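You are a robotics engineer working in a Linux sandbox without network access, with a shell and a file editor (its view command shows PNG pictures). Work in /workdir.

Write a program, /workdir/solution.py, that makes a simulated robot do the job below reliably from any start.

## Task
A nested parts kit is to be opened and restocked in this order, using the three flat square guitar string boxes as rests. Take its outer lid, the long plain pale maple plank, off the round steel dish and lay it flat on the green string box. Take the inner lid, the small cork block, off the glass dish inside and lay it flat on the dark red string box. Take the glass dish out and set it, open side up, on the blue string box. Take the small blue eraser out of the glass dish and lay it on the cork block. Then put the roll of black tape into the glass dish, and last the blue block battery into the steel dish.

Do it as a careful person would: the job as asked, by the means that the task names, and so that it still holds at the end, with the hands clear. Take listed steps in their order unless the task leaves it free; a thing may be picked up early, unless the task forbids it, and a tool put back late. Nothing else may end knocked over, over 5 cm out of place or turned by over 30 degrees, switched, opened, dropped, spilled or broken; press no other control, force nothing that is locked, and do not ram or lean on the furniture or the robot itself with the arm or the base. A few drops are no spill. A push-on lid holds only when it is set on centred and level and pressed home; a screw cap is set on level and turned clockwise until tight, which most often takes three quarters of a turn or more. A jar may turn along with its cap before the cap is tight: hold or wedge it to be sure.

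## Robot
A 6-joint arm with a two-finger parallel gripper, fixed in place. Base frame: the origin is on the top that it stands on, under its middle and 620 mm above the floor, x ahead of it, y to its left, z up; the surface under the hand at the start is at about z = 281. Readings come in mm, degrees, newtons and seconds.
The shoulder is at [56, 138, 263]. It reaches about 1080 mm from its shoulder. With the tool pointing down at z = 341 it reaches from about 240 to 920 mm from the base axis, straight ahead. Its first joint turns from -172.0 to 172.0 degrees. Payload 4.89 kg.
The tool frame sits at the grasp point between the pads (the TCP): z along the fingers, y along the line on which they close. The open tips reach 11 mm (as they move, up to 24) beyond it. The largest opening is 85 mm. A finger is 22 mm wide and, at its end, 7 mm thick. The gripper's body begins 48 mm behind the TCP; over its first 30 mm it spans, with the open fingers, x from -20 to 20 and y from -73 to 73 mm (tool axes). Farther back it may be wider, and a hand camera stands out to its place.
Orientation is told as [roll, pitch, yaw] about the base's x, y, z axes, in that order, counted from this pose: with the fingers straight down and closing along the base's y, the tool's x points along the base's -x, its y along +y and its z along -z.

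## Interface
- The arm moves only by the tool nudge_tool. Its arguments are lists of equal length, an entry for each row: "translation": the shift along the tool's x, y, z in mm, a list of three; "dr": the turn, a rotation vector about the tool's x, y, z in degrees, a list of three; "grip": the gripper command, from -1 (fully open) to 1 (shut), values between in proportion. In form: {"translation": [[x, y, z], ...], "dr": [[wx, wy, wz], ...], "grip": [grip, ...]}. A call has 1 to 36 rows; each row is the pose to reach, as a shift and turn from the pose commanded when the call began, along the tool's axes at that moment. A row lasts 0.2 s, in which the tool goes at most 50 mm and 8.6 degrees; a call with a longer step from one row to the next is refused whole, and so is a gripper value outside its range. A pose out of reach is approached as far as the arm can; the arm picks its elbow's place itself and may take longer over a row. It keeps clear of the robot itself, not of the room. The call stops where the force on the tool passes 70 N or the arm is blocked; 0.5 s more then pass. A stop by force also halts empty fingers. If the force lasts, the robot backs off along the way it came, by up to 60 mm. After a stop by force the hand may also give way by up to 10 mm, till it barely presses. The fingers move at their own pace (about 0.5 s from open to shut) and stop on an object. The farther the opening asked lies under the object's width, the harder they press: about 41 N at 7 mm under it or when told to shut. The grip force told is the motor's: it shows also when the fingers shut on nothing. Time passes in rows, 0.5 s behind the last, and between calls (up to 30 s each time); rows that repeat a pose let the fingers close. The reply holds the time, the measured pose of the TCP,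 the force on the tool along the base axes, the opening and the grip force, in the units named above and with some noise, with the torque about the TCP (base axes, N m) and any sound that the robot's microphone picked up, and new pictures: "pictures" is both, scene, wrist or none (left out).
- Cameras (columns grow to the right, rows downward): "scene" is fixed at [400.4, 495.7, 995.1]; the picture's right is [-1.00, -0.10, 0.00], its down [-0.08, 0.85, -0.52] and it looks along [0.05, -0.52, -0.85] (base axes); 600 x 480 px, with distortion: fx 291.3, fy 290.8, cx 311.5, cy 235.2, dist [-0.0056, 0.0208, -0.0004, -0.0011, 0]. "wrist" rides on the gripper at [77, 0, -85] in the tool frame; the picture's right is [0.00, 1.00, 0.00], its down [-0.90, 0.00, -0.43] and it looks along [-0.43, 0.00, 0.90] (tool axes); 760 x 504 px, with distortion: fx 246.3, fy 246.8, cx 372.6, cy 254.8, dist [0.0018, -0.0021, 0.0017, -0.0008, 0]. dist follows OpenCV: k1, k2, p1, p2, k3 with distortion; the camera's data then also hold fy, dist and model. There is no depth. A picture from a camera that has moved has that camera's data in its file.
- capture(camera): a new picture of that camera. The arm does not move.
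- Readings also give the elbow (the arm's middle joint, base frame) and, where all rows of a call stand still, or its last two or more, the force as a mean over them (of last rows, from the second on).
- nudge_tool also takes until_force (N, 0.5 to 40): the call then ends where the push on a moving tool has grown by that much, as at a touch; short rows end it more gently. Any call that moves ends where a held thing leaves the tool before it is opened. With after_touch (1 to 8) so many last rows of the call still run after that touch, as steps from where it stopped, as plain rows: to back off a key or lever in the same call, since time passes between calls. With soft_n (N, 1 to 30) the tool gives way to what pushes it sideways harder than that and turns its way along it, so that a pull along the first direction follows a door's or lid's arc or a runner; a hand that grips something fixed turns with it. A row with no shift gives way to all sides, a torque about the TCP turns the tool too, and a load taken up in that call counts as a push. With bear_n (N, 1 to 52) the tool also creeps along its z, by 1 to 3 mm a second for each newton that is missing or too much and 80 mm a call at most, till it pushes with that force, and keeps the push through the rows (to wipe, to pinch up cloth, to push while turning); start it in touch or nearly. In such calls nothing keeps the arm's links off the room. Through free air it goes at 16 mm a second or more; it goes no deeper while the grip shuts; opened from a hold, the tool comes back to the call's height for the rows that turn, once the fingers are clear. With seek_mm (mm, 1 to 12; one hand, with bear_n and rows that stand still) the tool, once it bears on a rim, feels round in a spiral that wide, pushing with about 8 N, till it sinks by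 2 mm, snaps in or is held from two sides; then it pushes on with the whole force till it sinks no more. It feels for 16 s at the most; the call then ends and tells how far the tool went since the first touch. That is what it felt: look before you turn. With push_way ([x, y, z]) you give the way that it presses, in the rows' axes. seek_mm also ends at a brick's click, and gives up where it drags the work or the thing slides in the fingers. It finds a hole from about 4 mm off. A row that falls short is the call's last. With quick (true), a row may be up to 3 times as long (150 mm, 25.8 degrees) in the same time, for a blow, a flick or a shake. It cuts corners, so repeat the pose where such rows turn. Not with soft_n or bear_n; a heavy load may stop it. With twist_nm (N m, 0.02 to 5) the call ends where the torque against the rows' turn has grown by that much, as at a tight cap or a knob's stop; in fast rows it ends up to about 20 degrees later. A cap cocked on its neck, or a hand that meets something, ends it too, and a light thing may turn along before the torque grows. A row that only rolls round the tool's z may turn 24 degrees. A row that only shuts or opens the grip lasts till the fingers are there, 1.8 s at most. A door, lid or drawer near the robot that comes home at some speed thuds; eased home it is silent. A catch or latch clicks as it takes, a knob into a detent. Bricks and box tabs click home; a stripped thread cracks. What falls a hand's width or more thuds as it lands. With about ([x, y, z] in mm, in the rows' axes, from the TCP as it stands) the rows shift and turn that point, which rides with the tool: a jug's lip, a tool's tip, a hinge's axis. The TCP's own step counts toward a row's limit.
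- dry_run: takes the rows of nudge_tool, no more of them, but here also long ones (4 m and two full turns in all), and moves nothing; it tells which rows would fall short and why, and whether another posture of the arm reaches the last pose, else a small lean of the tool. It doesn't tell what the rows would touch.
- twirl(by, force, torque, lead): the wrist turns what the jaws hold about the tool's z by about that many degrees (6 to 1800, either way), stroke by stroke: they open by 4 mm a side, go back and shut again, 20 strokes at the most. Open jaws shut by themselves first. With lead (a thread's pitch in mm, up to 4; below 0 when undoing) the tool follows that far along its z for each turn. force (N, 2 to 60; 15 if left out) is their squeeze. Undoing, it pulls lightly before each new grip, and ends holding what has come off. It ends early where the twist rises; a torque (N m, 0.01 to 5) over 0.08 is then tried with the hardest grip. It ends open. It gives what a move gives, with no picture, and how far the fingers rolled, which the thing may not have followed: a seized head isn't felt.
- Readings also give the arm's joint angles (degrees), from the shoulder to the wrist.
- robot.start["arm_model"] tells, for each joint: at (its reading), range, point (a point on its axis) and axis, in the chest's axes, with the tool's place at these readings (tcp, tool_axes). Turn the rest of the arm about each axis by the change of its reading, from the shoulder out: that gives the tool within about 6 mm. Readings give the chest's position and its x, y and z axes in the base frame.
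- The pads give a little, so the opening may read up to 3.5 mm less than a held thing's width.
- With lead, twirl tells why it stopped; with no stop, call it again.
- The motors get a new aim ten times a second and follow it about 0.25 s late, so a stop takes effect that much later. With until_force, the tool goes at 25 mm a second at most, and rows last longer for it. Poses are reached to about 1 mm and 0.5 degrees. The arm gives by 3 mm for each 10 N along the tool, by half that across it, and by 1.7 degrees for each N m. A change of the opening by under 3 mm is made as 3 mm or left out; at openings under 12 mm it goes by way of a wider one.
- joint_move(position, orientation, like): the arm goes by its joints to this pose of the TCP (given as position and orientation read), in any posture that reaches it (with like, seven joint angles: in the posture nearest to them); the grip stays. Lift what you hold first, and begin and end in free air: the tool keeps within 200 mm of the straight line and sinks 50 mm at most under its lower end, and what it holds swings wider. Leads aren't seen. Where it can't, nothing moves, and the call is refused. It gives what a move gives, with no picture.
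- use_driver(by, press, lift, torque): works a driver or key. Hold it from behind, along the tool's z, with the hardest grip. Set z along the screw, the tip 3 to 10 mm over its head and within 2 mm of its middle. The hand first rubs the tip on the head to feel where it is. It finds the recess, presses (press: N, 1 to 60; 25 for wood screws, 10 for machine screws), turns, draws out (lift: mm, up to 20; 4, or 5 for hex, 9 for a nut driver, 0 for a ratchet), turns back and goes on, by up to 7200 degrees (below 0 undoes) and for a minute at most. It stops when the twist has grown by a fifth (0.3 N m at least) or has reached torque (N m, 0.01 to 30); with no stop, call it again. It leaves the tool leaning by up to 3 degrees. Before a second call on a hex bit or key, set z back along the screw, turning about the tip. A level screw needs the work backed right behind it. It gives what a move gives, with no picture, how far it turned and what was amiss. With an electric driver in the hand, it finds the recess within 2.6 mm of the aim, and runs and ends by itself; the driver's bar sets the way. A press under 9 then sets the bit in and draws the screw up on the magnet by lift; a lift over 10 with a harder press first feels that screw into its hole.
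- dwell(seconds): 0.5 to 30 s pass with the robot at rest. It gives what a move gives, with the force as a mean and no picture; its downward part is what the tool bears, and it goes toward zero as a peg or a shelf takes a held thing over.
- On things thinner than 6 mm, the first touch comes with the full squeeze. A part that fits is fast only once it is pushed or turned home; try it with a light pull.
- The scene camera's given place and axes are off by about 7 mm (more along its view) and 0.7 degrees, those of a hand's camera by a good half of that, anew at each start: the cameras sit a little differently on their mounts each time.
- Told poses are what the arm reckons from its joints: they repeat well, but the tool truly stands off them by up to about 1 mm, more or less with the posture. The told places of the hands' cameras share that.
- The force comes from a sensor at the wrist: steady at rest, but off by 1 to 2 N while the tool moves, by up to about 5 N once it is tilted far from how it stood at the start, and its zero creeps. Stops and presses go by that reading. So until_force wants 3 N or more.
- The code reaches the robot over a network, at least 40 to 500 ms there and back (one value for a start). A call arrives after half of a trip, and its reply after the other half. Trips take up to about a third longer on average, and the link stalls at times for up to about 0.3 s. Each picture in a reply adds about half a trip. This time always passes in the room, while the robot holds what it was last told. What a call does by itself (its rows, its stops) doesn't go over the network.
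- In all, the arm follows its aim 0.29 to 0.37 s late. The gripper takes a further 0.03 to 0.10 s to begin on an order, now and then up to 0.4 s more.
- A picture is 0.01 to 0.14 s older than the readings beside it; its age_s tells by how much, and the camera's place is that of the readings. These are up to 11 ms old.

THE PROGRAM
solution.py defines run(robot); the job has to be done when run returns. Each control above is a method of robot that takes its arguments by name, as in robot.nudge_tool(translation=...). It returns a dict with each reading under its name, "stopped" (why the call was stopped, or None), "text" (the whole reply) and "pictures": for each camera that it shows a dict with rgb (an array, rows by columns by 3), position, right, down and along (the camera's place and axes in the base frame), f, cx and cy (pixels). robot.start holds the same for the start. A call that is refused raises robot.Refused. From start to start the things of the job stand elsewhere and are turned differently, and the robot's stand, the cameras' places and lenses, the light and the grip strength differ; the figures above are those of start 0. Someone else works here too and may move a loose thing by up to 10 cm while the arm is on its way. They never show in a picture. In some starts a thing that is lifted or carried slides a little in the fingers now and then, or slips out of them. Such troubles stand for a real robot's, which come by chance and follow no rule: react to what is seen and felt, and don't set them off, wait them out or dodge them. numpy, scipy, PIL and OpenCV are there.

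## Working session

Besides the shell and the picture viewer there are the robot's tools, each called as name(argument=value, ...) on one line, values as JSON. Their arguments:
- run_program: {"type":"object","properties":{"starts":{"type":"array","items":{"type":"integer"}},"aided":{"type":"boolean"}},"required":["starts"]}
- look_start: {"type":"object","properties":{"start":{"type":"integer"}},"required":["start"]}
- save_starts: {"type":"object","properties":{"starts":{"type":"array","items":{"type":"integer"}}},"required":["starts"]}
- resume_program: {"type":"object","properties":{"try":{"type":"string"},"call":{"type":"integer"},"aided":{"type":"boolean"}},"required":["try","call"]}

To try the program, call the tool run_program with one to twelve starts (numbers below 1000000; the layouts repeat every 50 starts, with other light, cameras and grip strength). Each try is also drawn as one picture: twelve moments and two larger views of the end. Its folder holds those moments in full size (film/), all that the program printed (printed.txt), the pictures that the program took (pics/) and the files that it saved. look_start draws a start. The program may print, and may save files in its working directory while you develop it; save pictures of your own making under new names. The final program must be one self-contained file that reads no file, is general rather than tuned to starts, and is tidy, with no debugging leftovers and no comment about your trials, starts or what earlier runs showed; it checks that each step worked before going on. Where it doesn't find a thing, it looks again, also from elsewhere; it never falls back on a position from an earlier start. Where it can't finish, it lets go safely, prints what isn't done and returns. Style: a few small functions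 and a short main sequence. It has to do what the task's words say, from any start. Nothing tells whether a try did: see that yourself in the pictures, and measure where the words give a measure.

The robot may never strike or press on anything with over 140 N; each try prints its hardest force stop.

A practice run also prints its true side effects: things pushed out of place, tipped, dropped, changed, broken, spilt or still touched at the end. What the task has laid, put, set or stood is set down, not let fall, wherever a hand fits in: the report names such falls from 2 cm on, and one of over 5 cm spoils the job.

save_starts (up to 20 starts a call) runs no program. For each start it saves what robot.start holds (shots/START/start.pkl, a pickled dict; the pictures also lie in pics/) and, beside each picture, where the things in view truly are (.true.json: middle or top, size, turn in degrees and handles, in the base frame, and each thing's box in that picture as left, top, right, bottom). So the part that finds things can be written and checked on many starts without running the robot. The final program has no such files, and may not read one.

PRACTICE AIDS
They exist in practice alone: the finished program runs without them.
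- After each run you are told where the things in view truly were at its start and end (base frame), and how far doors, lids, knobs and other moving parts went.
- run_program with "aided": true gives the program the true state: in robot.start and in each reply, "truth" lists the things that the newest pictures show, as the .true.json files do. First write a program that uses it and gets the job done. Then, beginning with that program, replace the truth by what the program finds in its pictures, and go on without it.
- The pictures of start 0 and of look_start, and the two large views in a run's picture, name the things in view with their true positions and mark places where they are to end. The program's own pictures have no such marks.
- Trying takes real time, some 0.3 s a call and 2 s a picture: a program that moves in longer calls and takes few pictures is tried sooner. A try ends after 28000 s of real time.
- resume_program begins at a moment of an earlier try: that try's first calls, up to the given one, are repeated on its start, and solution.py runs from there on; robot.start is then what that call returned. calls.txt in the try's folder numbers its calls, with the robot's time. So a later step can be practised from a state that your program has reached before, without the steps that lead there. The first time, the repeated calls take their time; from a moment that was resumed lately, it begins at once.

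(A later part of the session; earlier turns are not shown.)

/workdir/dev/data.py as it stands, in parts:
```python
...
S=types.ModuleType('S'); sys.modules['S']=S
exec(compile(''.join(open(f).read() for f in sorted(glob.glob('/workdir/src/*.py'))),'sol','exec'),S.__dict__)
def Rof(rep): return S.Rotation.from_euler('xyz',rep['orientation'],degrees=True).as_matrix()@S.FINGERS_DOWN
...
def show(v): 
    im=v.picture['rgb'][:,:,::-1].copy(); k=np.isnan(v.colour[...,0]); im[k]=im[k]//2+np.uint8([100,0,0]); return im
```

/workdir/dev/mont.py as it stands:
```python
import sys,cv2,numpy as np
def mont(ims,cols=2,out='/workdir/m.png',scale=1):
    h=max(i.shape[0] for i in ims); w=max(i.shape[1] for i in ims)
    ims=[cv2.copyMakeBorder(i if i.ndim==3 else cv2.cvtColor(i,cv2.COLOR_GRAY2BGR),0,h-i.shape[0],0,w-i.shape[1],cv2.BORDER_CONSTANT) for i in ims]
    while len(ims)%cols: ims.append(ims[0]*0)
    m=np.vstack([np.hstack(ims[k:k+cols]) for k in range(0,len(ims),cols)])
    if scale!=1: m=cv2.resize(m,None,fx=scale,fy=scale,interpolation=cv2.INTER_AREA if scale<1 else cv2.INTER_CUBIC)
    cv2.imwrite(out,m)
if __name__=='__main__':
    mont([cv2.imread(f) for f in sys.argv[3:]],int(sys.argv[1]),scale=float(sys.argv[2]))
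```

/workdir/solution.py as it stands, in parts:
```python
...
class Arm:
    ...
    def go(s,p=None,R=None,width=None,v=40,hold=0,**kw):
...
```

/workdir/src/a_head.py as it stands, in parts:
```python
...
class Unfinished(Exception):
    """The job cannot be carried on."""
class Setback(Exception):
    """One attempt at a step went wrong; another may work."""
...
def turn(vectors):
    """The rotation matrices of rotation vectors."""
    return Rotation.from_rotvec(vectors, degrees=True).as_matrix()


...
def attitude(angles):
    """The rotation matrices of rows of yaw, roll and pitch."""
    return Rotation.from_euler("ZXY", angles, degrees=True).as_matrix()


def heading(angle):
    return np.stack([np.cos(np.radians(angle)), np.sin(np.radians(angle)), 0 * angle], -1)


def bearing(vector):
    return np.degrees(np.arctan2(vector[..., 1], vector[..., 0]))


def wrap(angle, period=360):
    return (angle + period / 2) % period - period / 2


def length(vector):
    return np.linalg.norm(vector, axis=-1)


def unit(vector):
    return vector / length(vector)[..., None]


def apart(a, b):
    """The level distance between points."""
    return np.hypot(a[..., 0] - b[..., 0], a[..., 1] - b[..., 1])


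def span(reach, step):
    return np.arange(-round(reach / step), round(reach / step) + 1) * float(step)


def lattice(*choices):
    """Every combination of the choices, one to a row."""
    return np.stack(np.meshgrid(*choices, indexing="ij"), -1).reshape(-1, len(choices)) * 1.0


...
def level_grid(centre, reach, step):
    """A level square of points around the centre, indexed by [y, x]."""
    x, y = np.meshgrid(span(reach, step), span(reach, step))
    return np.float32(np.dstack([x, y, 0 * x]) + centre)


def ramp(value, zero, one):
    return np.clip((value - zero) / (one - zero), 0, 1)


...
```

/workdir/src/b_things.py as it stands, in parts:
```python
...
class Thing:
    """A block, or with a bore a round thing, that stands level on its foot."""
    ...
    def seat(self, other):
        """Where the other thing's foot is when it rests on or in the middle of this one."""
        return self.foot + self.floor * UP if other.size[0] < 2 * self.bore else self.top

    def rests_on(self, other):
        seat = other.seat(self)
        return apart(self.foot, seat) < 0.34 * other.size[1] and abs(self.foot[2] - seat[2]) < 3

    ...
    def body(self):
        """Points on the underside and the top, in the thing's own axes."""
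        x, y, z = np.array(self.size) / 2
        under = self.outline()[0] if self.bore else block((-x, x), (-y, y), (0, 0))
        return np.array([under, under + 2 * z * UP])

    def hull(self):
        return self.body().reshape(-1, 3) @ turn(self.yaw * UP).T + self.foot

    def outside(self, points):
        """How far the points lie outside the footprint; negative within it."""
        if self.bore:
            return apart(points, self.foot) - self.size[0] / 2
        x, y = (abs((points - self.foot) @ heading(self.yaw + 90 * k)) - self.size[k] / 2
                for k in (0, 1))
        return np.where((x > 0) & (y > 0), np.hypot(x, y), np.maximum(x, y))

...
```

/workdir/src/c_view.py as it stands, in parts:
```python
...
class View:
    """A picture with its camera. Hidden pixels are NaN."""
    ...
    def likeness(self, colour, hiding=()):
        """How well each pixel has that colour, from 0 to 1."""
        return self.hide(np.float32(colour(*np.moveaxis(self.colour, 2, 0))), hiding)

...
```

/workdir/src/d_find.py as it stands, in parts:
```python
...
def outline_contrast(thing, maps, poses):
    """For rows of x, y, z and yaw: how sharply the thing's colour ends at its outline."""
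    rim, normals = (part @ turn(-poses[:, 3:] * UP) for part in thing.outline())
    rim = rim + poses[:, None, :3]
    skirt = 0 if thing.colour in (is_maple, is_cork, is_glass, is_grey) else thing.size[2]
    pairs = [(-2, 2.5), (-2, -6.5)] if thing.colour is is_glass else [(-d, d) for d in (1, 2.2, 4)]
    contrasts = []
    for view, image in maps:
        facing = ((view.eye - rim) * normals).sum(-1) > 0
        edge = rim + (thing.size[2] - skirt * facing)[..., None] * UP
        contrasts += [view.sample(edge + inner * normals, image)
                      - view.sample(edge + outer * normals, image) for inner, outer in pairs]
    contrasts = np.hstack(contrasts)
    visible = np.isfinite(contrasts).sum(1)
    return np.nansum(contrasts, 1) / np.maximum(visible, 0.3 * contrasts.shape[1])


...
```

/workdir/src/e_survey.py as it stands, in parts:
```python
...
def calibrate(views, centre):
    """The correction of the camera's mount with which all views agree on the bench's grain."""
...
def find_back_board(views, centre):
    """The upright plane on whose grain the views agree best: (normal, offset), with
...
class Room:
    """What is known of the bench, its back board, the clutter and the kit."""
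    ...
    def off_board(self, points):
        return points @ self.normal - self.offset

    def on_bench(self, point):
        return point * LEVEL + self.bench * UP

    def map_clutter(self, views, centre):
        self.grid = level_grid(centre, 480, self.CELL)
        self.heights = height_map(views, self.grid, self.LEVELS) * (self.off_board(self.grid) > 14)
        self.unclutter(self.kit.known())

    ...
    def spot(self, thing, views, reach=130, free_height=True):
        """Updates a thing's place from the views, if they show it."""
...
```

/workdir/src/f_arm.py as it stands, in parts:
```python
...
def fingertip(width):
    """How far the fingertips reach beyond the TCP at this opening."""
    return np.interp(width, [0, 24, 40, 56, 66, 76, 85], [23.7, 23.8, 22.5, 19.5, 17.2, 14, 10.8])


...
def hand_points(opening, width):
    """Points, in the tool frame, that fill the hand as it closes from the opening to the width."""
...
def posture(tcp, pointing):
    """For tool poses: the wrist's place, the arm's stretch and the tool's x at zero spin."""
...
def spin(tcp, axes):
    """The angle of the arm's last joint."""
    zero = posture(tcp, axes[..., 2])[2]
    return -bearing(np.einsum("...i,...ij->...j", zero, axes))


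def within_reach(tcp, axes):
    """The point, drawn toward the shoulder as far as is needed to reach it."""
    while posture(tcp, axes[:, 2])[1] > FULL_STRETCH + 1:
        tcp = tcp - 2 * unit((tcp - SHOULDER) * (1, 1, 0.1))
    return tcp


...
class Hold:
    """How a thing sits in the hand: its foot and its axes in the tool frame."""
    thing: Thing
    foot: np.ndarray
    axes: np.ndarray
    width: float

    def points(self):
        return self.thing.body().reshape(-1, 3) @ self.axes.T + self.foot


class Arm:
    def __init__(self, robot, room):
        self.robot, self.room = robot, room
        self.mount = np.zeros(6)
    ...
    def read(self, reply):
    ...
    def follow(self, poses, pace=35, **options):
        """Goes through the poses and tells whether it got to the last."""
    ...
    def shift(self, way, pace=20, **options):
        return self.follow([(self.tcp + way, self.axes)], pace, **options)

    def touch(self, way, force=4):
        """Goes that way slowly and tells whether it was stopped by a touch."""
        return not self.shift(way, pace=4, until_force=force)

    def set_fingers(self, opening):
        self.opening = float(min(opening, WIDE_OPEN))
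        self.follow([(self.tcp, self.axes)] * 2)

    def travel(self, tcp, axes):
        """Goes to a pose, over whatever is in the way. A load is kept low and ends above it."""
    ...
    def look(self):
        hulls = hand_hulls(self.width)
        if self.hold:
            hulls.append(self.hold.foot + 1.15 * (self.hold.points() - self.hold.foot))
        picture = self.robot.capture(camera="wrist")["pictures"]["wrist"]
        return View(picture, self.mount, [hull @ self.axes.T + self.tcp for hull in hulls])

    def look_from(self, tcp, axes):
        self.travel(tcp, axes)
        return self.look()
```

```bash
cd /workdir; cat > src/g_plan.py <<'E'
# ---------------------------------------------------------------- planning

@dataclass
class Plan:
    """A tool pose that takes or leaves a thing; the price tells how awkward it is."""
    price: float = np.inf
    tcp: np.ndarray = None
    axes: np.ndarray = None
    hold: Hold = None
    thing: Thing = None

    def __lt__(self, other):
        return self.price < other.price


def crowding(gap):
    return np.where(gap < 2.5, np.inf, 90 * ramp(gap, 16, 0) ** 2)


def cheapest(room, tcp, axes, cost, shape, but=()):
    """The price and index of the best among those tool poses that the arm can take."""
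    wrist, stretch, _ = posture(tcp, axes[..., 2])
    twist = abs(spin(tcp, axes))
    allowed = ((stretch < FULL_STRETCH) & (twist < 172) & (apart(wrist, SHOULDER) > 230)
               & (room.off_board(wrist) > WRIST_ROOM))
    cost = np.where(allowed, cost + 0.03 * twist + 8 * ramp(stretch, 770, FULL_STRETCH), np.inf)
    best = (np.inf, 0)
    for i in np.argsort(cost)[:300]:
        if cost[i] >= best[0]:
            break
        best = min(best, (cost[i] + crowding(room.gap(shape @ axes[i].T + tcp[i], but).min()), i))
    return best


def leaning_pose(room, point, aim, yaw, width=WIDE_OPEN, but=()):
    """The most upright tool pose that has the point at `aim` in the tool frame."""
    choices = lattice(span(56, 7), span(56, 7), span(180, 30))
    axes = turn(choices * LEVEL) @ turn((choices + yaw) * UP) @ FINGERS_DOWN
    tcp = point - axes @ aim
    cost = length(choices * LEVEL) + 0.15 * abs(choices[:, 2])
    price, i = cheapest(room, tcp, axes, cost, hand_points(width, width), but)
    return Plan(price, tcp[i], axes[i])


def plan_grasp(room, thing, side, pitch, by_wall):
    """The best grasp with that pitch, across the thing's width (side 0) or length (side 90)."""
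    width = thing.size[0] / 2 - thing.bore if by_wall else thing.size[side == 0]
    opening = min(width + (16 if by_wall or width < 12 else 22), WIDE_OPEN)
    twists = span(180, 10) if thing.bore else span(20, 10) if thing.size[0] < 50 else [0]
    twist, roll, flip = lattice(twists, [0] if by_wall else span(12, 6), [0, 180]).T
    jaws = attitude(np.c_[thing.yaw + side + twist, roll, 0 * roll])
    tool = turn([0, pitch, 0]) @ turn(flip[:, None] * UP) @ FINGERS_DOWN
    corner, slant = 11 * abs(np.sin(np.radians(pitch))), abs(np.sin(np.radians(roll)))
    rise = np.maximum(thing.size[2] - thing.bite,
                      min(3, thing.size[2] / 4) + corner + (opening / 2 + 7) * slant)
    depth = thing.size[2] - rise + corner / 2 - slant * width / 2
    tips = np.c_[tool[:, 0, 2] * depth / 2, 0 * rise + by_wall * (thing.bore + width / 2), rise]
    tcp = tips - fingertip(width) * tool[..., 2]
    cost = abs(twist) * (not thing.bore) + 2 * abs(roll) + abs(pitch) * (2 if by_wall else 0.3)
    cost[depth < 0.6 * min(thing.bite, thing.size[2] - 1)] = np.inf
    places = thing.foot + np.einsum("nij,nj->ni", jaws, tcp)
    price, i = cheapest(room, places, jaws @ tool, cost + side / 30,
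                        hand_points(opening, width), [thing])
    hold = Hold(thing, -tcp[i] @ tool[i], tool[i].T @ turn(-side * UP), width, opening)
    return Plan(price, places[i], jaws[i] @ tool[i], hold)


def resting_places(room, thing, target, reach, but=()):
    """Rows of x, y, z, yaw and cost: where on the target the thing has room."""
    offsets = lattice(span(reach, max(3, reach / 9)), span(reach, max(3, reach / 9)), [0])
    feet = target.seat(thing) + offsets[length(offsets) <= reach]
    rows = []
    for swing in span(93, 3) if thing.size[0] > 150 else span(180, 15):
        points = thing.body()[0] @ turn((thing.yaw + swing) * UP).T + feet[:, None]
        gap = np.minimum(room.gap(points + (1 - min(3, target.size[2])) * UP, [thing, target, *but]),
                         target.gap(points + UP)).min(1)
        cost = crowding(gap) + 0.8 * apart(feet, target.foot) + 0.03 * abs(swing)
        rows.append(np.c_[feet, 0 * cost + thing.yaw + swing, cost][np.isfinite(cost)])
    return np.vstack(rows)


def plan_set_down(room, hold, places):
    """The best of the places for this hold. Near the board, a plank goes down edge first."""
    if not len(places):
        return Plan()
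    index, roll = lattice(range(len(places)), span(26, 2) if hold.width > 60 else [0]).T
    places = places[index.astype(int)]
    flat = turn(places[:, 3:4] * UP)
    rolled = attitude(np.c_[places[:, 3], roll, 0 * roll])
    edge = -np.sign(roll)[:, None] * hold.width / 2
    axes = rolled @ hold.axes.T
    tcp = places[:, :3] + edge * (flat - rolled)[..., 1] - axes @ hold.foot
    price, i = cheapest(room, tcp, axes, places[:, 4] + 0.2 * abs(roll) + 0.03 * roll ** 2,
                        hand_points(hold.parting, hold.width), [hold.thing])
    return Plan(price, tcp[i], axes[i], hold,
                replace(hold.thing, foot=places[i, :3], yaw=places[i, 3]))


def plan_move(room, thing, target, reach=0, but=()):
    """The grasp and set-down that are best together; the latter bears the whole price."""
    by_wall = bool(thing.bore) and room.kit.glass in (thing, target)
    places = resting_places(room, thing, target, reach + target.size[1] / 5, but)
    steepest = 6 if by_wall else 30 if thing.size[0] > 60 else 60
    grasps = [plan_grasp(room, thing, side, pitch, by_wall) for pitch in span(steepest, 6)
              for side in ([0, 90] if thing.size[0] < 50 else [0])]
    best = (Plan(), Plan())
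    for grasp in sorted(grasps):
        if grasp.price + places[:, 4].min(initial=np.inf) < best[1].price:
            set_down = plan_set_down(room, grasp.hold, places)
            set_down.price += grasp.price
            best = (grasp, set_down) if set_down < best[1] else best
    return best


def free_patch(room):
    """A bare patch of the bench within easy reach and out of the plank's way."""
    points = level_grid(room.on_bench(room.kit.steel.foot), 240, 10).reshape(-1, 3).astype(float)
    handy = ((room.off_board(points) > WRIST_ROOM + 40) & (abs(apart(points, SHOULDER) - 620) < 180)
             & (apart(points, room.kit.green.foot) > 240))
    merit = np.minimum(room.gap(points + UP), 70) - 0.05 * apart(points, room.kit.tape.foot)
    return Thing("bench", (40, 40, 0), None, foot=points[handy][merit[handy].argmax()])


E
cat > src/h_act.py <<'E'
# ---------------------------------------------------------------- looking

def look_at(arm, point, aim, yaw=None):
    """A picture with the point at `aim` in the tool frame, or from farther back if need be."""
    yaw = bearing(arm.axes[:, 1]) - 90 if yaw is None else yaw
    for back in (0, 60, 150, 300):
        pose = leaning_pose(arm.room, point, aim + back * UP, yaw)
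        if pose.price < 70 and pose.tcp[2] > arm.room.bench + 85:
            return arm.look_from(pose.tcp, pose.axes)
    return arm.look()


def standoff(thing):
    return 80 + 0.45 * thing.size[0]


def look_around(arm, centre):
    """Pictures of the bench from high above the centre."""
    facing = bearing(centre - SHOULDER)
    return [arm.look_from(centre + turn(facing * UP) @ place, turn((facing + yaw) * UP) @ FINGERS_DOWN)
            for *place, yaw in [(-190, 70, 310, 0), (-190, -80, 310, 0), (-70, -80, 280, 0),
                                (-90, -20, 270, -70), (-90, 20, 270, 70), (-40, 90, 270, 0)]]


def look_along_board(arm, centre):
    """Pictures of the strip of bench between the centre and the back board."""
    normal = arm.room.normal
    along = unit((centre - SHOULDER) * LEVEL - (centre - SHOULDER) @ normal * normal)
    corner = centre - arm.room.off_board(centre) * normal
    stations = np.arange(-230, 400, 100)
    return [look_at(arm, corner + station * along + out * normal, (30, 0, 200), bearing(normal) + yaw)
            for out, yaw, way in ((250, 60, 1), (110, 120, -1)) for station in stations[::way]]


def locate(arm, *things):
    """Finds things that lie together, looking from farther away where they are not seen."""
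    room, first = arm.room, things[0]
    misses = 0
    for _ in range(7):
        place, back = first.top, standoff(first) + 50 * misses
        yaw = bearing(place - SHOULDER) + (0, 60, -60, 0)[misses]
        views = [look_at(arm, place, (55, side * (20 + back / 5), back), yaw) for side in (-1, 1)]
        if room.spot(first, views, 130 + 50 * misses):
            if apart(place, first.top) < 45:
                break
        elif misses == 3:
            raise Setback(f"the {first.name} was not found")
        else:
            misses += 1
            if misses == 3:
                centre = room.on_bench(room.kit.steel.foot)
                room.spot(first, look_around(arm, centre) + look_along_board(arm, centre), 600)
    for thing in things[1:]:
        if apart(thing.foot, first.foot) > 45 or not room.spot(thing, views):
            locate(arm, thing)


def find_kit(arm):
    """Roughly where the kit stands: between the green and the red box."""
    view = View(arm.robot.start["pictures"]["scene"])
    boxes, start, found = (arm.room.kit.green, arm.room.kit.red), arm.tcp, {}
    for swing in (0, -40, 40, -80, None):
        for box in boxes:
            guess = replace(box, foot=arm.room.on_bench(SHOULDER))
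            score, seen = best_fit(guess, [(view, view.likeness(box.colour))], 950, False)
            if score > 0.22:
                found[box] = seen.foot
        if len(found) == 2 or (found and swing is None):
            return np.mean(list(found.values()), 0)
        if swing is not None:
            place = SHOULDER * LEVEL + 420 * heading(swing) + max(start[2], NOMINAL_BENCH + 380) * UP
            view = arm.look_from(place, turn(swing * UP) @ turn([0, -15, 0]) @ FINGERS_DOWN)
    raise Unfinished("the string boxes were not found")


def feel_bench(arm):
    """Takes the bench's height from a touch on the plank, which tops the closed kit."""
    room, kit = arm.room, arm.room.kit
    arm.travel(kit.plank.top + 70 * UP, turn(bearing(kit.plank.top - SHOULDER) * UP) @ FINGERS_DOWN)
    arm.set_fingers(20)
    touched = arm.touch(-62 * UP)
    stack = kit.steel.floor + sum(thing.size[2] for thing in (kit.glass, kit.cork, kit.plank))
    bench = arm.tcp[2] - fingertip(arm.width) - stack + 0.4
    arm.shift(60 * UP)
    arm.set_fingers(WIDE_OPEN)
    if not touched:
        raise Setback("the maple plank was not felt where it was seen")
    room.bench = bench
    kit.plank.foot[2] = bench + stack - kit.plank.size[2]


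def survey(arm):
    """Calibrates the hand camera and finds the bench, its back board, the kit and the clutter."""
    room, kit = arm.room, arm.room.kit
    centre = find_kit(arm)
    views = look_around(arm, centre)
    kit.plank.foot = centre + 50 * UP
    if not room.spot(kit.plank, views, 260):
        raise Setback("the maple plank was not found")
    feel_bench(arm)
    centre = room.on_bench(kit.plank.foot)
    arm.mount = calibrate(views, centre)
    room.normal, room.offset = find_back_board(views, centre)
    views += look_along_board(arm, centre)
    arm.mount = calibrate(views, centre)
    room.spot(kit.plank, views, 30, free_height=False)
    for thing in (kit.steel, kit.green, kit.red, kit.blue, kit.tape, kit.battery):
        thing.foot = centre
        if not room.spot(thing, views, 60 if thing is kit.steel else 560, free_height=False):
            locate(arm, thing)
    for thing, under in ((kit.glass, kit.steel), (kit.cork, kit.glass)):
        thing.foot, thing.yaw = under.seat(thing), kit.plank.yaw
    room.map_clutter(views, centre - 120 * room.normal + 80 * heading(bearing(centre - SHOULDER)))


# ---------------------------------------------------------------- handling

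def withdraw(arm):
    arm.touch(-25 * arm.axes[:, 2], force=8)
    arm.shift(-45 * arm.axes[:, 2])
    arm.set_fingers(WIDE_OPEN)


def pick(arm, grasp):
    """Takes hold of a thing after a last look at it, and lifts it a little."""
    hold, thing, ahead = grasp.hold, grasp.hold.thing, grasp.axes[:, 2]
    before = thing.foot
    view = arm.look_from(grasp.tcp - standoff(thing) * ahead, grasp.axes)
    if arm.room.spot(thing, [view], free_height=False) and apart(before, thing.foot) > 8:
        raise Setback(f"the {thing.name} has moved")
    arm.set_fingers(hold.opening)
    arm.follow([(grasp.tcp - 45 * ahead, grasp.axes)])
    beyond = 3 * (thing.size[2] < 8)
    if arm.touch(grasp.tcp + beyond * ahead - arm.tcp):
        if arm.tcp[2] > grasp.tcp[2] + min(4, thing.size[2] / 2):
            withdraw(arm)
            raise Setback(f"the fingers met something on their way to the {thing.name}")
        arm.shift(1.2 * UP)
    arm.set_fingers(0)
    if not 0.6 * hold.width < arm.width < hold.width + 6:
        arm.set_fingers(hold.opening)
        withdraw(arm)
        raise Setback(f"the fingers missed the {thing.name}")
    arm.hold = replace(hold, foot=hold.foot + (grasp.tcp - arm.tcp) @ arm.axes * (1, 0, 1))
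    arm.follow([(within_reach(arm.tcp + 15 * UP, arm.axes), arm.axes)], pace=5)


def glance(arm, target, axes):
    """Looks past the load at the place where it is to go."""
    side = -np.sign(axes[:, 1] @ arm.room.normal)
    for back in (0, 60, 120):
        wide = arm.hold.thing.size[0] > 150
        aim = (60, side * (115 + back), 50 + back) if wide else (95, 0, 80 + back)
        view = arm.look_from(target.top - axes @ aim, axes)
        if arm.room.spot(target, [view], free_height=False):
            return
    raise Setback(f"the {target.name} was not found")


def set_down(arm, target):
    """Lowers the load onto the target until it bears, and lets go."""
    room, hold = arm.room, arm.hold
    for looked in (False, True):
        plan = plan_set_down(room, hold, resting_places(room, hold.thing, target, target.size[1] / 4))
        if plan.price == np.inf:
            raise Setback(f"there is no room for the {hold.thing.name} on the {target.name}")
        if target.colour and not looked:
            glance(arm, target, plan.axes)
    arm.travel(plan.tcp, plan.axes)
    if not arm.touch(plan.tcp - 6 * UP - arm.tcp) or arm.tcp[2] > plan.tcp[2] + 6:
        arm.shift(25 * UP)
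        raise Setback(f"the {hold.thing.name} did not come to rest on the {target.name}")
    arm.hold = None
    hold.thing.foot, hold.thing.yaw = plan.thing.foot, plan.thing.yaw
    arm.set_fingers(hold.parting)
    withdraw(arm)


def slide(arm, thing, way):
    """Draws a flat thing along under the fingertips."""
    pose = leaning_pose(arm.room, thing.top + 12 * UP, fingertip(20) * UP,
                        bearing(arm.room.normal), 20, [thing])
    if pose.price == np.inf:
        raise Setback(f"the {thing.name} is out of reach")
    arm.travel(pose.tcp - 80 * pose.axes[:, 2], pose.axes)
    arm.set_fingers(20)
    if arm.touch(pose.tcp - arm.tcp) or arm.touch(-16 * UP):
        pressed = arm.tcp - 1.5 * UP
        arm.follow([(pressed, arm.axes), (pressed + way, arm.axes)], pace=4)
    withdraw(arm)


def move(arm, thing, target):
    """Moves a thing onto a target; by way of the bare bench if no one grasp will do."""
    grasp, plan = plan_move(arm.room, thing, target)
    if plan.price == np.inf:
        target = free_patch(arm.room)
        grasp, plan = plan_move(arm.room, thing, target)
    if plan.price == np.inf:
        raise Setback(f"the {thing.name} is out of reach")
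    pick(arm, grasp)
    set_down(arm, target)


def make_room(arm, home):
    """Where the plank has no room on the green box, sets a small thing aside or draws the
    box out a little from its home. Tells whether it did."""
    room, kit = arm.room, arm.room.kit
    direct = plan_move(room, kit.plank, kit.green)[1]
    if direct.price < 55:
        return False
    leeway = max(0, 40 - apart(kit.green.foot, home))
    for but, bother in (((), 15), ((kit.tape, kit.battery), 25)):
        plan = plan_move(room, kit.plank, kit.green, leeway, but)[1]
        if plan.price < np.inf and plan.price - 0.5 * leeway + bother < min(direct.price, 100):
            break
    else:
        return False
    for thing in but:
        if plan.thing.outside(thing.hull()).min() < 12:
            locate(arm, thing)
            move(arm, thing, free_patch(room))
            return True
    way = (plan.thing.foot - kit.green.foot) * LEVEL
    if min(length(way), leeway) > 8:
        slide(arm, kit.green, way * min(1, leeway / length(way)))
        return True
    return False


# ---------------------------------------------------------------- the job

def put(arm, thing, target):
    """Works at one step until the thing is seen to rest on its target."""
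    home = target.foot
    for _ in range(10):
        try:
            if arm.hold:
                set_down(arm, target if arm.hold.thing is thing else free_patch(arm.room))
            locate(arm, thing, target)
            if thing.rests_on(target):
                return
            if not (thing is arm.room.kit.plank and make_room(arm, home)):
                move(arm, thing, target)
        except Setback as setback:
            print(f"Trying again: {setback}.")
    raise Unfinished(f"the {thing.name} could not be put in its place")


def run(robot):
    room = Room()
    arm, kit = Arm(robot, room), room.kit
    steps = [(kit.plank, kit.green), (kit.cork, kit.red), (kit.glass, kit.blue),
             (kit.eraser, kit.cork), (kit.tape, kit.glass), (kit.battery, kit.steel)]
    try:
        survey(arm)
        for thing, target in steps:
            if thing is kit.eraser:
                thing.foot = kit.glass.seat(thing)
            put(arm, thing, target)
    except (Unfinished, Setback, robot.Refused) as trouble:
        print(f"Stopped: {trouble}.")
E
python3 - <<'E'
s=open('/workdir/src/f_arm.py').read()
s=s.replace('''    width: float

    def points(self):''','''    width: float
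    opening: float

    @property
    def parting(self):
        """The opening with which the thing is let go."""
        return min(self.width + (8 if self.thing.bore else 15), WIDE_OPEN)

    def points(self):''')
open('/workdir/src/f_arm.py','w').write(s)
E
cat > dev/hook.py <<'E'


# ======================= dev hook
import pickle as _pk, time as _tm, traceback as _tb, copy as _cp
_NAMES={'maple plank':'maple blank','cork block':'cork sanding block','glass dish':'glass dish','eraser':'blue fret eraser','tape':'black insulating tape','battery':'block battery','steel dish':'steel parts dish','green box':'green string box','red box':'red string box','blue box':'blue string box'}
_T={}; _SP=[]; _ST={'call':0,'pic':0,'clock':0}; _LOG=open('dev.txt','w',buffering=1); _VW={}
np.set_printoptions(precision=1,suppress=True,linewidth=200)
def _log(*a): print('[%d]'%_ST['call'],*a,file=_LOG)
class _Proxy:
    def __init__(s,r): s.r=r; s.start=r.start; s.Refused=r.Refused; s.take(r.start)
    def take(s,rep):
        tr=rep.get('truth')
        for t in (tr['things'] if isinstance(tr,dict) else tr or []): _T[t['name']]=t
        _ST['clock']=rep.get('clock',_ST['clock'])
        return rep
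    def nudge_tool(s,**k):
        _ST['call']+=1; rep=s.take(s.r.nudge_tool(**k))
        if rep['stopped'] or 'until_force' in k or len(k['grip'])==3 or 'hear' in rep['text'] or 'sound' in rep['text']:
            _log('   nudge',len(k['grip']),k.get('until_force',''),rep['position'],rep['orientation'],'F',rep['contact_force'],'w',rep['gripper_width'],(rep['stopped'] or '')[:110],{a:b for a,b in rep.items() if 'sound' in a or 'hear' in a} or '')
        return rep
    def capture(s,**k):
        _ST['call']+=1; rep=s.take(s.r.capture(**k))
        for p in rep['pictures'].values():
            p['id']=_ST['call']; cv2.imwrite('v%03d.png'%p['id'],p['rgb'][:,:,::-1])
        return rep
_vinit=View.__init__
def _vi(s,picture,mount=np.zeros(6),hiding=()):
    _vinit(s,picture,mount,hiding)
    if 'id' in picture: _VW[picture['id']]=({k:v for k,v in picture.items() if k!='rgb'},[np.float32(h) for h in hiding],_cp.deepcopy(_T))
View.__init__=_vi
def _state(kit): return {k:(t.size,None if t.foot is None else t.foot.copy(),t.yaw) for k,t in vars(kit).items()}
_bf=best_fit
def best_fit(*a,**k):
    r=_bf(*a,**k); _ST['fit']=r; return r
_spot=Room.spot
def _sp(room,thing,views,reach=130,free_height=True):
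    st=_state(room.kit); ok=_spot(room,thing,views,reach,free_height); t=_T.get(_NAMES[thing.name]); sc,raw=_ST['fit']
    _SP.append(dict(name=thing.name,state=st,views=[v.picture.get('id') for v in views],reach=reach,free=free_height,truth=t,mount=_ST['arm'].mount,bench=room.bench,call=_ST['call']))
    e=''
    if t:
        tf=np.array([*t['centre'][:2],t['foot_top_z'][0]]); e='err %s dz0 %.1f yaw %.0f tilt %s'%(thing.foot-tf,raw.foot[2]-tf[2],0 if thing.bore else wrap(thing.yaw-t['yaw'],90 if thing.size[0]==thing.size[1] else 180),t['tilt'])
        if apart(thing.foot,tf)>4 or not ok or abs(thing.foot[2]-tf[2])>3: e+=' BAD'
    _log('spot',thing.name,len(views),ok,'%.2f'%sc,thing.foot,'%.0f'%thing.yaw,thing.size,e)
    if _TRUTH and t and 'BAD' in e:
        thing.foot=tf; thing.yaw=t['yaw']; thing.size=st[[k for k,x in vars(room.kit).items() if x is thing][0]][0]; return True
    return ok
Room.spot=_sp
def _wrap(name,show):
    f=globals()[name]
    def g(*a,**k):
        t=_tm.time()
        try: r=f(*a,**k)
        except Setback as e:
            _log(name,'SETBACK',e); raise
        _log(name,show(a,r),'(%.1fs)'%(_tm.time()-t)); return r
    globals()[name]=g
def _pl(p): return 'none' if p.tcp is None else '%.0f %s lean %.0f spin %.0f %s'%(p.price,p.tcp,np.degrees(np.arccos(min(1,-p.axes[2,2]))),spin(p.tcp,p.axes),'' if p.thing is None else '-> %s %.0f'%(p.thing.foot,p.thing.yaw))
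_wrap('plan_move',lambda a,r:'%s>%s %s: %s | %s'%(a[1].name,a[2].name,[len(x) if isinstance(x,tuple) else x for x in a[3:]],_pl(r[0]),_pl(r[1])))
_wrap('calibrate',lambda a,r:r); _wrap('find_back_board',lambda a,r:'%.1f %.1f'%(bearing(r[0]),a[1]@r[0]-r[1])); _wrap('feel_bench',lambda a,r:a[0].room.bench)
for _n in ('pick','set_down','slide','survey','put'): _wrap(_n,lambda a,r:'done')
_ai=Arm.__init__
def _ain(s,*a): _ST['arm']=s; _ai(s,*a)
Arm.__init__=_ain
_run=run
def run(robot):
    t=_tm.time()
    try: _run(_Proxy(robot))
    except Exception: print(_tb.format_exc()[-900:])
    r=_ST['arm'].room
    _pk.dump(dict(spots=_SP,views=_VW,room=(r.bench,r.normal,r.offset,r.grid,r.heights),end=_state(r.kit)),open('dev.pkl','wb'))
    _log('end clock',_ST['clock'],'real %.0f'%(_tm.time()-t))
E
cat > build.sh <<'E'
#!/bin/sh
# build.sh [clean|log|truth]
cd /workdir; cat src/*.py > solution.py
case $1 in log) echo "_TRUTH=False" >> solution.py; cat dev/hook.py >> solution.py;; truth) echo "_TRUTH=True" >> solution.py; cat dev/hook.py >> solution.py;; esac
python3 -c "compile(open('solution.py').read(),'s','exec')"; cat src/*.py | wc -l
E
chmod +x build.sh; ./build.sh truth
```

```text
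1057
```

run_program(starts=[7], aided=true)

```text
start 7: the program ran to its end; ended at 291 s after 143 calls; force stops 0; side effects: blue eraser is still touched; picture: runs/010_start7/film.png
truly, at the start (base frame, mm): maple blank middle [680.0, 200.0, 342.0], turned 180.0 degrees; green string box middle [716.0, 45.0, 286.0], turned -33.0 degrees; red string box middle [671.0, 373.0, 286.0], turned 94.0 degrees; glass dish middle [680.0, 200.0, 307.0], turned 180.0 degrees; blue string box middle [363.0, 285.0, 286.0], turned 177.0 degrees; black insulating tape middle [856.0, 11.0, 290.0], turned -77.0 degrees; block battery middle [926.0, 28.0, 305.0], turned 20.0 degrees; steel parts dish middle [680.0, 200.0, 302.0], turned 180.0 degrees; lab beaker middle [515.0, -70.0, 329.0], turned 180.0 degrees; kitchen scale middle [360.0, 0.0, 290.0], turned 180.0 degrees; kitchen scale tare button middle [305.0, 86.0, 300.0], slid to -0.0 (shut 0.0, open 2.0)
truly, at the end (base frame, mm): maple blank middle [716.0, 45.0, 301.0], turned -162.0 degrees; green string box middle [716.0, 45.0, 285.0], turned -33.0 degrees; cork sanding block middle [672.0, 373.0, 296.0], turned 179.0 degrees; red string box middle [671.0, 373.0, 286.0], turned 94.0 degrees; glass dish middle [363.0, 285.0, 302.0], turned -177.0 degrees; blue string box middle [363.0, 285.0, 286.0], turned 177.0 degrees; blue fret eraser middle [363.0, 286.0, 311.0], turned -178.0 degrees; black insulating tape middle [856.0, 11.0, 290.0], turned -77.0 degrees; block battery middle [926.0, 28.0, 305.0], turned 20.0 degrees; steel parts dish middle [680.0, 200.0, 302.0], turned 180.0 degrees; kitchen scale middle [360.0, 0.0, 290.0], turned 180.0 degrees; lab beaker middle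 [515.0, -70.0, 329.0], turned 180.0 degrees
truly, parts that move: kitchen scale tare button slides from 0 (shut) to 2 (open) mm: -0 at the start, -0 to -0 on the way, -0 at the end; red pliers handle turns from 0 (shut) to 32 (open) degrees: -0 at the start, -0 to -0 on the way, -0 at the end; white jig wire turns from -8 (shut) to 22 (open) degrees: 12 at the start, 12 to 12 on the way, 12 at the end
solution.py:750: RuntimeWarning: invalid value encountered in multiply
  rows.append(np.c_[feet, 0 * cost + thing.yaw + swing, cost][np.isfinite(cost)])
Trying again: there is no room for the eraser on the cork block.
Trying again: there is no room for the eraser on the cork block.
Trying again: there is no room for the eraser on the cork block.
Trying again: there is no room for the eraser on the cork block.
Trying again: there is no room for the eraser on the cork block.
Trying again: there is no room for the eraser on the cork block.
Trying again: there is no room for the eraser on the cork block.
Trying again: there is no room for the eraser on the cork block.
Trying again: there is no room for the eraser on the cork block.
Trying again: there is no room for the eraser on the cork block.
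Stopped: the eraser could not be put in its place.
```

```bash
cd /workdir; cut -c1-190 runs/010_start7/dev.txt | head -90; tail -1 runs/010_start7/dev.txt; wc -l src/*
```

```text
[12] spot maple plank 6 True 0.49 [683.  196.7 336.7] -0 (300, 70, 22) err [ 3.  -3.3  5.7] dz0 5.7 yaw -0 tilt 0 BAD
[14]    nudge 3  [679.8, 200.6, 422.8] [0.2, -0.1, 17.8] F [0.2, 0.1, 0.5] w 19.6  
[15]    nudge 17 4 [680.6, 200.1, 377.9] [0.1, -0.1, 17.8] F [0.4, 0.2, 1.0] w 19.6 stopped in row 14: the force on the tool changed by as much as was asked; the commanded pose now lies on t
[17]    nudge 3  [680.1, 200.1, 437.2] [0.2, -0.1, 17.8] F [-0.1, 0.8, -1.0] w 85.2  
[17] feel_bench 282.5183333333333 (12.5s)
[17] calibrate [ 3.4 -1.7  2.2  0.4 -0.  -0.6] (1.6s)
[17] find_back_board 90.0 345.0 (2.4s)
[46] calibrate [ 3.9 -2.3  1.7  0.3 -0.1 -0.6] (6.2s)
[46] spot maple plank 20 True 0.64 [679.5 199.2 332.5] -0 (300, 70, 22) err [-0.5 -0.8  1.5] dz0 1.5 yaw -0 tilt 0
[46] spot steel dish 20 True 0.53 [679.2 198.  282.5] 0 (148, 148, 42) err [-0.8 -2.   1.5] dz0 1.5 yaw 0 tilt 0
[46] spot green box 20 True 0.84 [715.3  43.7 282.5] 57 (100, 100, 9) err [-0.7 -1.3  1.5] dz0 1.5 yaw -0 tilt 0
[46] spot red box 20 True 0.78 [670.5 372.1 282.5] 4 (100, 100, 9) err [-0.5 -0.9  1.5] dz0 1.5 yaw 0 tilt 0
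[46] spot blue box 20 True 0.64 [361.9 285.9 282.5] -3 (100, 100, 9) err [-1.1  0.9  1.5] dz0 1.5 yaw -0 tilt 0
[46] spot tape 20 True 0.58 [855.2   9.4 282.5] 0 (51, 51, 17) err [-0.8 -1.6  1.5] dz0 1.5 yaw 0 tilt 0
[46] spot battery 20 True 0.39 [924.7  27.5 282.5] 18 (26, 18, 48) err [-1.3 -0.5  1.5] dz0 1.5 yaw -2 tilt 0
[46] survey done (137.0s)
[50] spot maple plank 2 True 0.57 [679.4 199.2 332.5] 0 (300, 70, 22) err [-0.6 -0.8  1.5] dz0 2.2 yaw 0 tilt 0
[54] spot green box 2 True 0.84 [715.3  44.3 282.5] 57 (100, 100, 9) err [-0.7 -0.7  1.5] dz0 0.7 yaw -0 tilt 0
[54] plan_move maple plank>green box []: 0 [679.4 199.2 355.4] lean 0 spin 6  | 1 [715.3  44.3 314.4] lean 0 spin -26 -> [715.3  44.3 291.5] 18 (1.0s)
[54] plan_move maple plank>green box []: 0 [679.4 199.2 355.4] lean 0 spin 6  | 1 [715.3  44.3 314.4] lean 0 spin -26 -> [715.3  44.3 291.5] 18 (1.1s)
[56] spot maple plank 1 True 0.64 [680.3 198.6 332.5] -0 (300, 70, 22) err [ 0.3 -1.4  1.5] dz0 1.5 yaw -0 tilt 0
[57]    nudge 3  [678.8, 199.4, 570.0] [-0.1, 0.0, 0.2] F [-0.1, -0.3, 0.1] w 85.2  
[59]    nudge 13 4 [679.7, 199.3, 354.9] [-0.1, 0.0, 0.2] F [0.2, 0.2, -0.5] w 85.2  
[60]    nudge 3  [679.6, 199.5, 355.3] [0.0, -0.1, 0.1] F [-0.5, 0.3, -0.4] w 70.0  
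[61] pick done (26.7s)
[63] spot green box 1 True 0.98 [715.7  44.1 282.5] 57 (100, 100, 9) err [-0.3 -0.9  1.5] dz0 1.5 yaw -0 tilt 0
[65]    nudge 9 4 [715.8, 44.2, 314.2] [0.0, 0.0, 17.9] F [-0.3, 0.3, -2.5] w 70.0 stopped in row 9: the force on the tool changed by as much as was asked; the commanded pose now lies on the
[66]    nudge 3  [715.8, 44.2, 314.1] [0.0, 0.0, 17.9] F [-0.2, 0.3, -0.1] w 85.2  
[67]    nudge 8 8 [715.9, 44.4, 338.9] [0.0, 0.0, 17.9] F [0.1, 0.2, -1.1] w 85.2  
[69]    nudge 3  [715.7, 44.3, 384.0] [0.0, 0.0, 17.9] F [0.5, 0.5, -0.8] w 85.2  
[69] set_down done (26.9s)
[73] spot maple plank 2 True 0.56 [716.   44.2 291.5] 18 (300, 70, 22) err [-0.  -0.8  1.5] dz0 1.5 yaw -0 tilt 0
[73] spot green box 2 True 0.92 [715.3  43.7 282.5] 57 (100, 100, 9) err [-0.7 -1.3  1.5] dz0 -0.2 yaw -0 tilt 0
[73] put done (115.3s)
[77] spot cork block 2 True 0.85 [679.2 199.7 320.5] -0 (80, 50, 12) err [-0.8 -0.3  1.5] dz0 -0.3 yaw -0 tilt 0
[81] spot red box 2 True 0.92 [670.7 372.2 282.5] 4 (100, 100, 9) err [-0.3 -0.8  1.5] dz0 1.5 yaw 0 tilt 0
[81] plan_move cork block>red box []: 0 [679.2 199.7 344.1] lean 0 spin 6  | 1 [670.7 372.2 315.1] lean 0 spin 21 -> [670.7 372.2 291.5] -0 (0.1s)
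[83] spot cork block 1 True 0.63 [678.4 200.2 320.5] 1 (80, 50, 12) err [-1.6  0.2  1.5] dz0 1.5 yaw 1 tilt 0
[84]    nudge 3  [679.9, 199.4, 459.4] [-0.1, -0.2, 0.0] F [0.8, 0.5, -0.9] w 72.5  
[86]    nudge 13 4 [679.4, 200.0, 344.6] [-0.1, -0.2, 0.0] F [0.2, 0.4, 0.4] w 72.5  
[87]    nudge 3  [679.6, 200.1, 345.0] [0.1, 0.1, -0.3] F [-0.2, -0.2, 2.4] w 49.9  
[88] pick done (14.2s)
[90] spot red box 1 True 1.00 [605.9 367.  282.5] 4 (100, 100, 9) err [-65.1  -6.    1.5] dz0 1.5 yaw 0 tilt 0 BAD
[92]    nudge 7 4 [671.0, 373.0, 315.9] [0.2, -0.2, -0.4] F [0.0, -0.3, 0.9] w 49.9 stopped in row 6: the force on the tool changed by as much as was asked; the commanded pose now lies on th
[93]    nudge 3  [670.9, 373.0, 315.9] [0.2, -0.2, -0.4] F [-0.4, -0.5, 0.0] w 65.2  
[94]    nudge 8 8 [671.2, 372.9, 340.6] [0.2, -0.2, -0.4] F [-0.1, 0.5, -1.4] w 65.2  
[96]    nudge 3  [671.6, 372.7, 385.9] [0.2, -0.2, -0.4] F [-0.2, -0.5, -1.4] w 85.2  
[96] set_down done (17.8s)
[100] spot cork block 2 True 0.92 [671.4 372.8 290. ] -1 (80, 50, 12) err [-0.6 -0.2  0. ] dz0 -2.2 yaw 0 tilt 0
[100] spot red box 2 True 0.89 [670.5 372.2 282.5] 4 (100, 100, 9) err [-0.5 -0.8  1.5] dz0 1.3 yaw 0 tilt 0
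[100] put done (59.2s)
[104] spot glass dish 2 True 0.21 [678.3 199.2 296.5] 0 (84, 84, 24) err [-1.7 -1.8  1.5] dz0 6.7 yaw 0 tilt 0
[108] spot blue box 2 True 0.95 [362.8 284.6 282.5] -3 (100, 100, 9) err [-0.2 -0.4  1.5] dz0 -0.8 yaw -0 tilt 0
[108] plan_move glass dish>blue box []: 18 [698.3 164.6 330.2] lean 0 spin -27  | 22 [362.8 324.6 325.2] lean 0 spin -151 -> [362.8 284.6 291.5] 0 (0.1s)
[110] spot glass dish 1 True 0.11 [677.9 200.4 296.5] 0 (84, 84, 24) err [-2.1 -0.6  1.5] dz0 1.5 yaw 0 tilt 0
[111]    nudge 3  [698.8, 164.4, 447.6] [0.1, 0.2, 30.0] F [0.1, -0.1, -0.5] w 19.6  
[113]    nudge 13 4 [698.5, 164.3, 330.3] [0.0, -0.4, 30.0] F [0.5, 0.3, -0.3] w 19.6  
[114]    nudge 3  [698.5, 164.3, 330.8] [0.2, -0.4, 30.0] F [-0.1, 0.7, 1.3] w 4.3  
[115] pick done (18.3s)
[117] spot blue box 1 True 0.96 [362.8 284.6 282.5] -3 (100, 100, 9) err [-0.2 -0.4  1.5] dz0 1.5 yaw -0 tilt 0
[119]    nudge 7 4 [382.5, 249.9, 325.9] [0.2, 0.2, 29.8] F [0.3, -0.3, 0.5] w 4.3 stopped in row 7: the force on the tool changed by as much as was asked; the commanded pose now lies on the
[120]    nudge 3  [382.5, 250.0, 325.9] [0.2, 0.2, 29.8] F [-0.1, -0.5, -0.4] w 12.0  
[121]    nudge 8 8 [382.4, 250.1, 351.3] [0.2, 0.2, 29.8] F [0.2, -0.9, -0.7] w 12.0  
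[123]    nudge 3  [382.4, 249.6, 396.2] [0.2, 0.2, 29.8] F [-0.4, 0.5, -0.6] w 85.2  
[123] set_down done (19.1s)
[127] spot glass dish 2 True 0.22 [361.  283.4 291.5] 0 (84, 84, 24) err [-1.  -1.6  1.5] dz0 6.7 yaw 0 tilt 0
[127] spot blue box 2 True 0.88 [362.8 284.5 282.5] -3 (100, 100, 9) err [-0.2 -0.5  1.5] dz0 -1.2 yaw -0 tilt 0
[127] put done (63.0s)
[131] spot eraser 2 True 0.96 [363.1 284.9 295.5] 2 (36, 9, 4) err [ 0.1 -0.1  1.5] dz0 1.8 yaw -0 tilt 0
[135] spot cork block 2 True 0.91 [671.5 372.9 291.5] -1 (80, 50, 12) err [-0.5 -0.1  1.5] dz0 -1.7 yaw 0 tilt 0
[135] plan_move eraser>cork block []: 8 [360.8 284.8 321.3] lean 6 spin 24  | 9 [669.2 372.2 329.3] lean 6 spin 4 -> [671.5 372.9 303.5] 17 (0.1s)
[137] spot eraser 1 True 0.90 [362.8 284.5 295.5] 3 (36, 9, 4) err [-0.2 -0.5  1.5] dz0 1.5 yaw 1 tilt 0
[138]    nudge 3  [350.6, 286.5, 417.5] [0.2, -6.0, 1.3] F [0.6, 0.8, -0.3] w 24.8  
[139]    nudge 3  [355.5, 284.1, 366.7] [-0.2, -5.7, 1.9] F [-0.1, 0.2, -0.5] w 24.8  
[140]    nudge 14 4 [361.6, 285.3, 319.3] [-0.1, -5.7, 1.9] F [-0.2, 0.7, 0.2] w 24.8 stopped in row 14: the force on the tool changed by as much as was asked; the commanded pose now lies on
[142]    nudge 3  [361.5, 285.5, 320.2] [-0.2, -5.7, 1.9] F [0.3, 1.1, -0.1] w 8.8  
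[143] pick done (16.2s)
[143] set_down SETBACK there is no room for the eraser on the cork block
[143] set_down SETBACK there is no room for the eraser on the cork block
[143] set_down SETBACK there is no room for the eraser on the cork block
[143] set_down SETBACK there is no room for the eraser on the cork block
[143] set_down SETBACK there is no room for the eraser on the cork block
[143] set_down SETBACK there is no room for the eraser on the cork block
[143] set_down SETBACK there is no room for the eraser on the cork block
[143] set_down SETBACK there is no room for the eraser on the cork block
[143] set_down SETBACK there is no room for the eraser on the cork block
[143] set_down SETBACK there is no room for the eraser on the cork block
[143] end clock 290.8 real 408
[143] end clock 290.8 real 408
  103 src/a_head.py
  121 src/b_things.py
   51 src/c_view.py
   67 src/d_find.py
  161 src/e_survey.py
  169 src/f_arm.py
  123 src/g_plan.py
  262 src/h_act.py
 1057 total
```

```bash
cd /workdir; python3 dev/mont.py 3 0.66 runs/010_start7/v{063,071,090,117,125,129}.png
```

```text
(no output)
```

View /workdir/m.png

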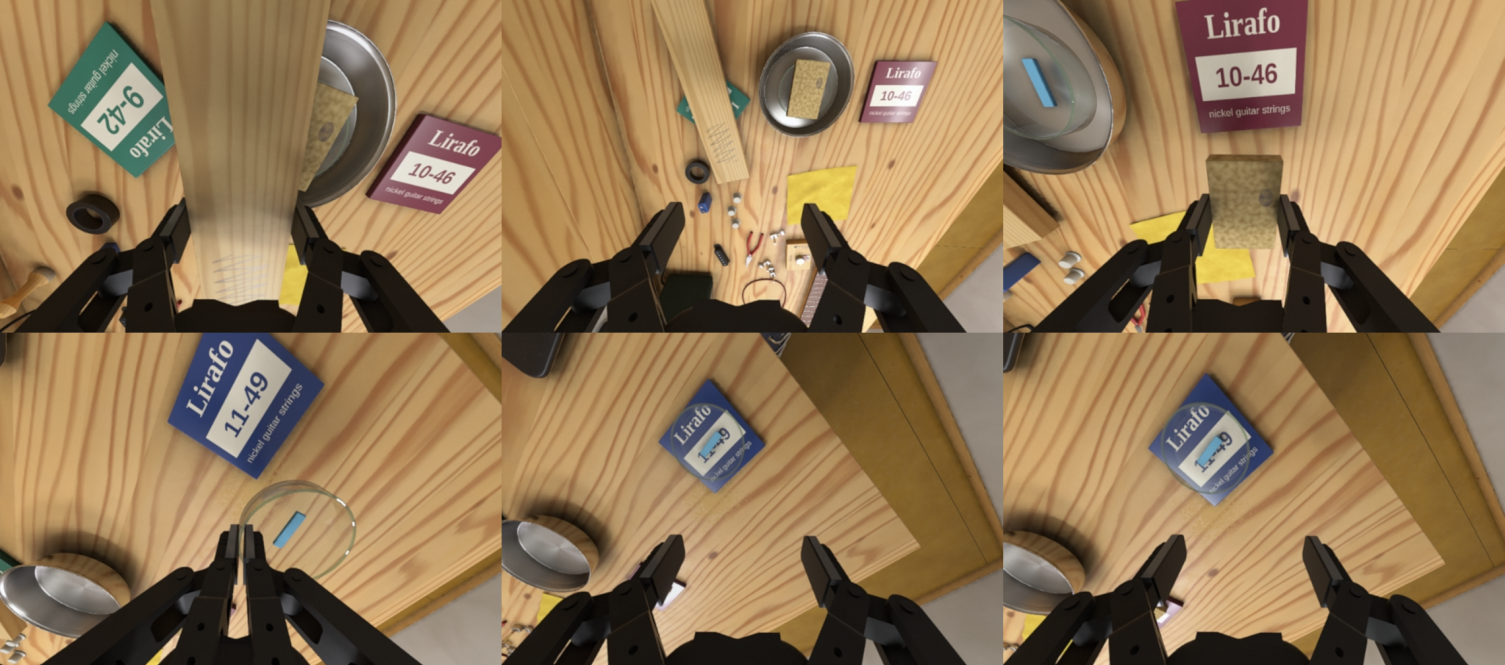

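```bash
cd /workdir; cat > dev/ed.py <<'E'
import glob
def rep(a,b,n=1):
    hits=[f for f in sorted(glob.glob('/workdir/src/*.py')) if a in open(f).read()]
    assert len(hits)==1 and (open(hits[0]).read().count(a)==n),(a[:60],hits)
    s=open(hits[0]).read(); open(hits[0],'w').write(s.replace(a,b))
def fn(name,new):
    """replace a top-level function"""
    import re
    for f in sorted(glob.glob('/workdir/src/*.py')):
        s=open(f).read(); m=re.search(r'^def %s\(.*?(?=\n\n\n|\Z)'%name,s,re.S|re.M)
        if m: open(f,'w').write(s[:m.start()]+(new.strip('\n')+s[m.end():] if new else s[m.end()+3:])); return
    raise KeyError(name)
E
cd dev; python3 - <<'E'
from ed import *
rep("return np.nansum(contrasts, 1) / np.maximum(visible, 0.3 * contrasts.shape[1])","return np.nansum(contrasts, 1) / np.sqrt(1 + visible * contrasts.shape[1])")
rep("arm.hold = replace(hold, foot=hold.foot + (grasp.tcp - arm.tcp) @ arm.axes * (1, 0, 1))","arm.hold = hold")
rep("(95, 0, 80 + back)","(78, 0, 100 + back)")
rep("stack + 0.4","stack - 0.6")
rep("0 * cost + thing.yaw + swing","np.full(len(feet), thing.yaw + swing)")
E
cd ..; ./build.sh truth
```

```text
1057
```

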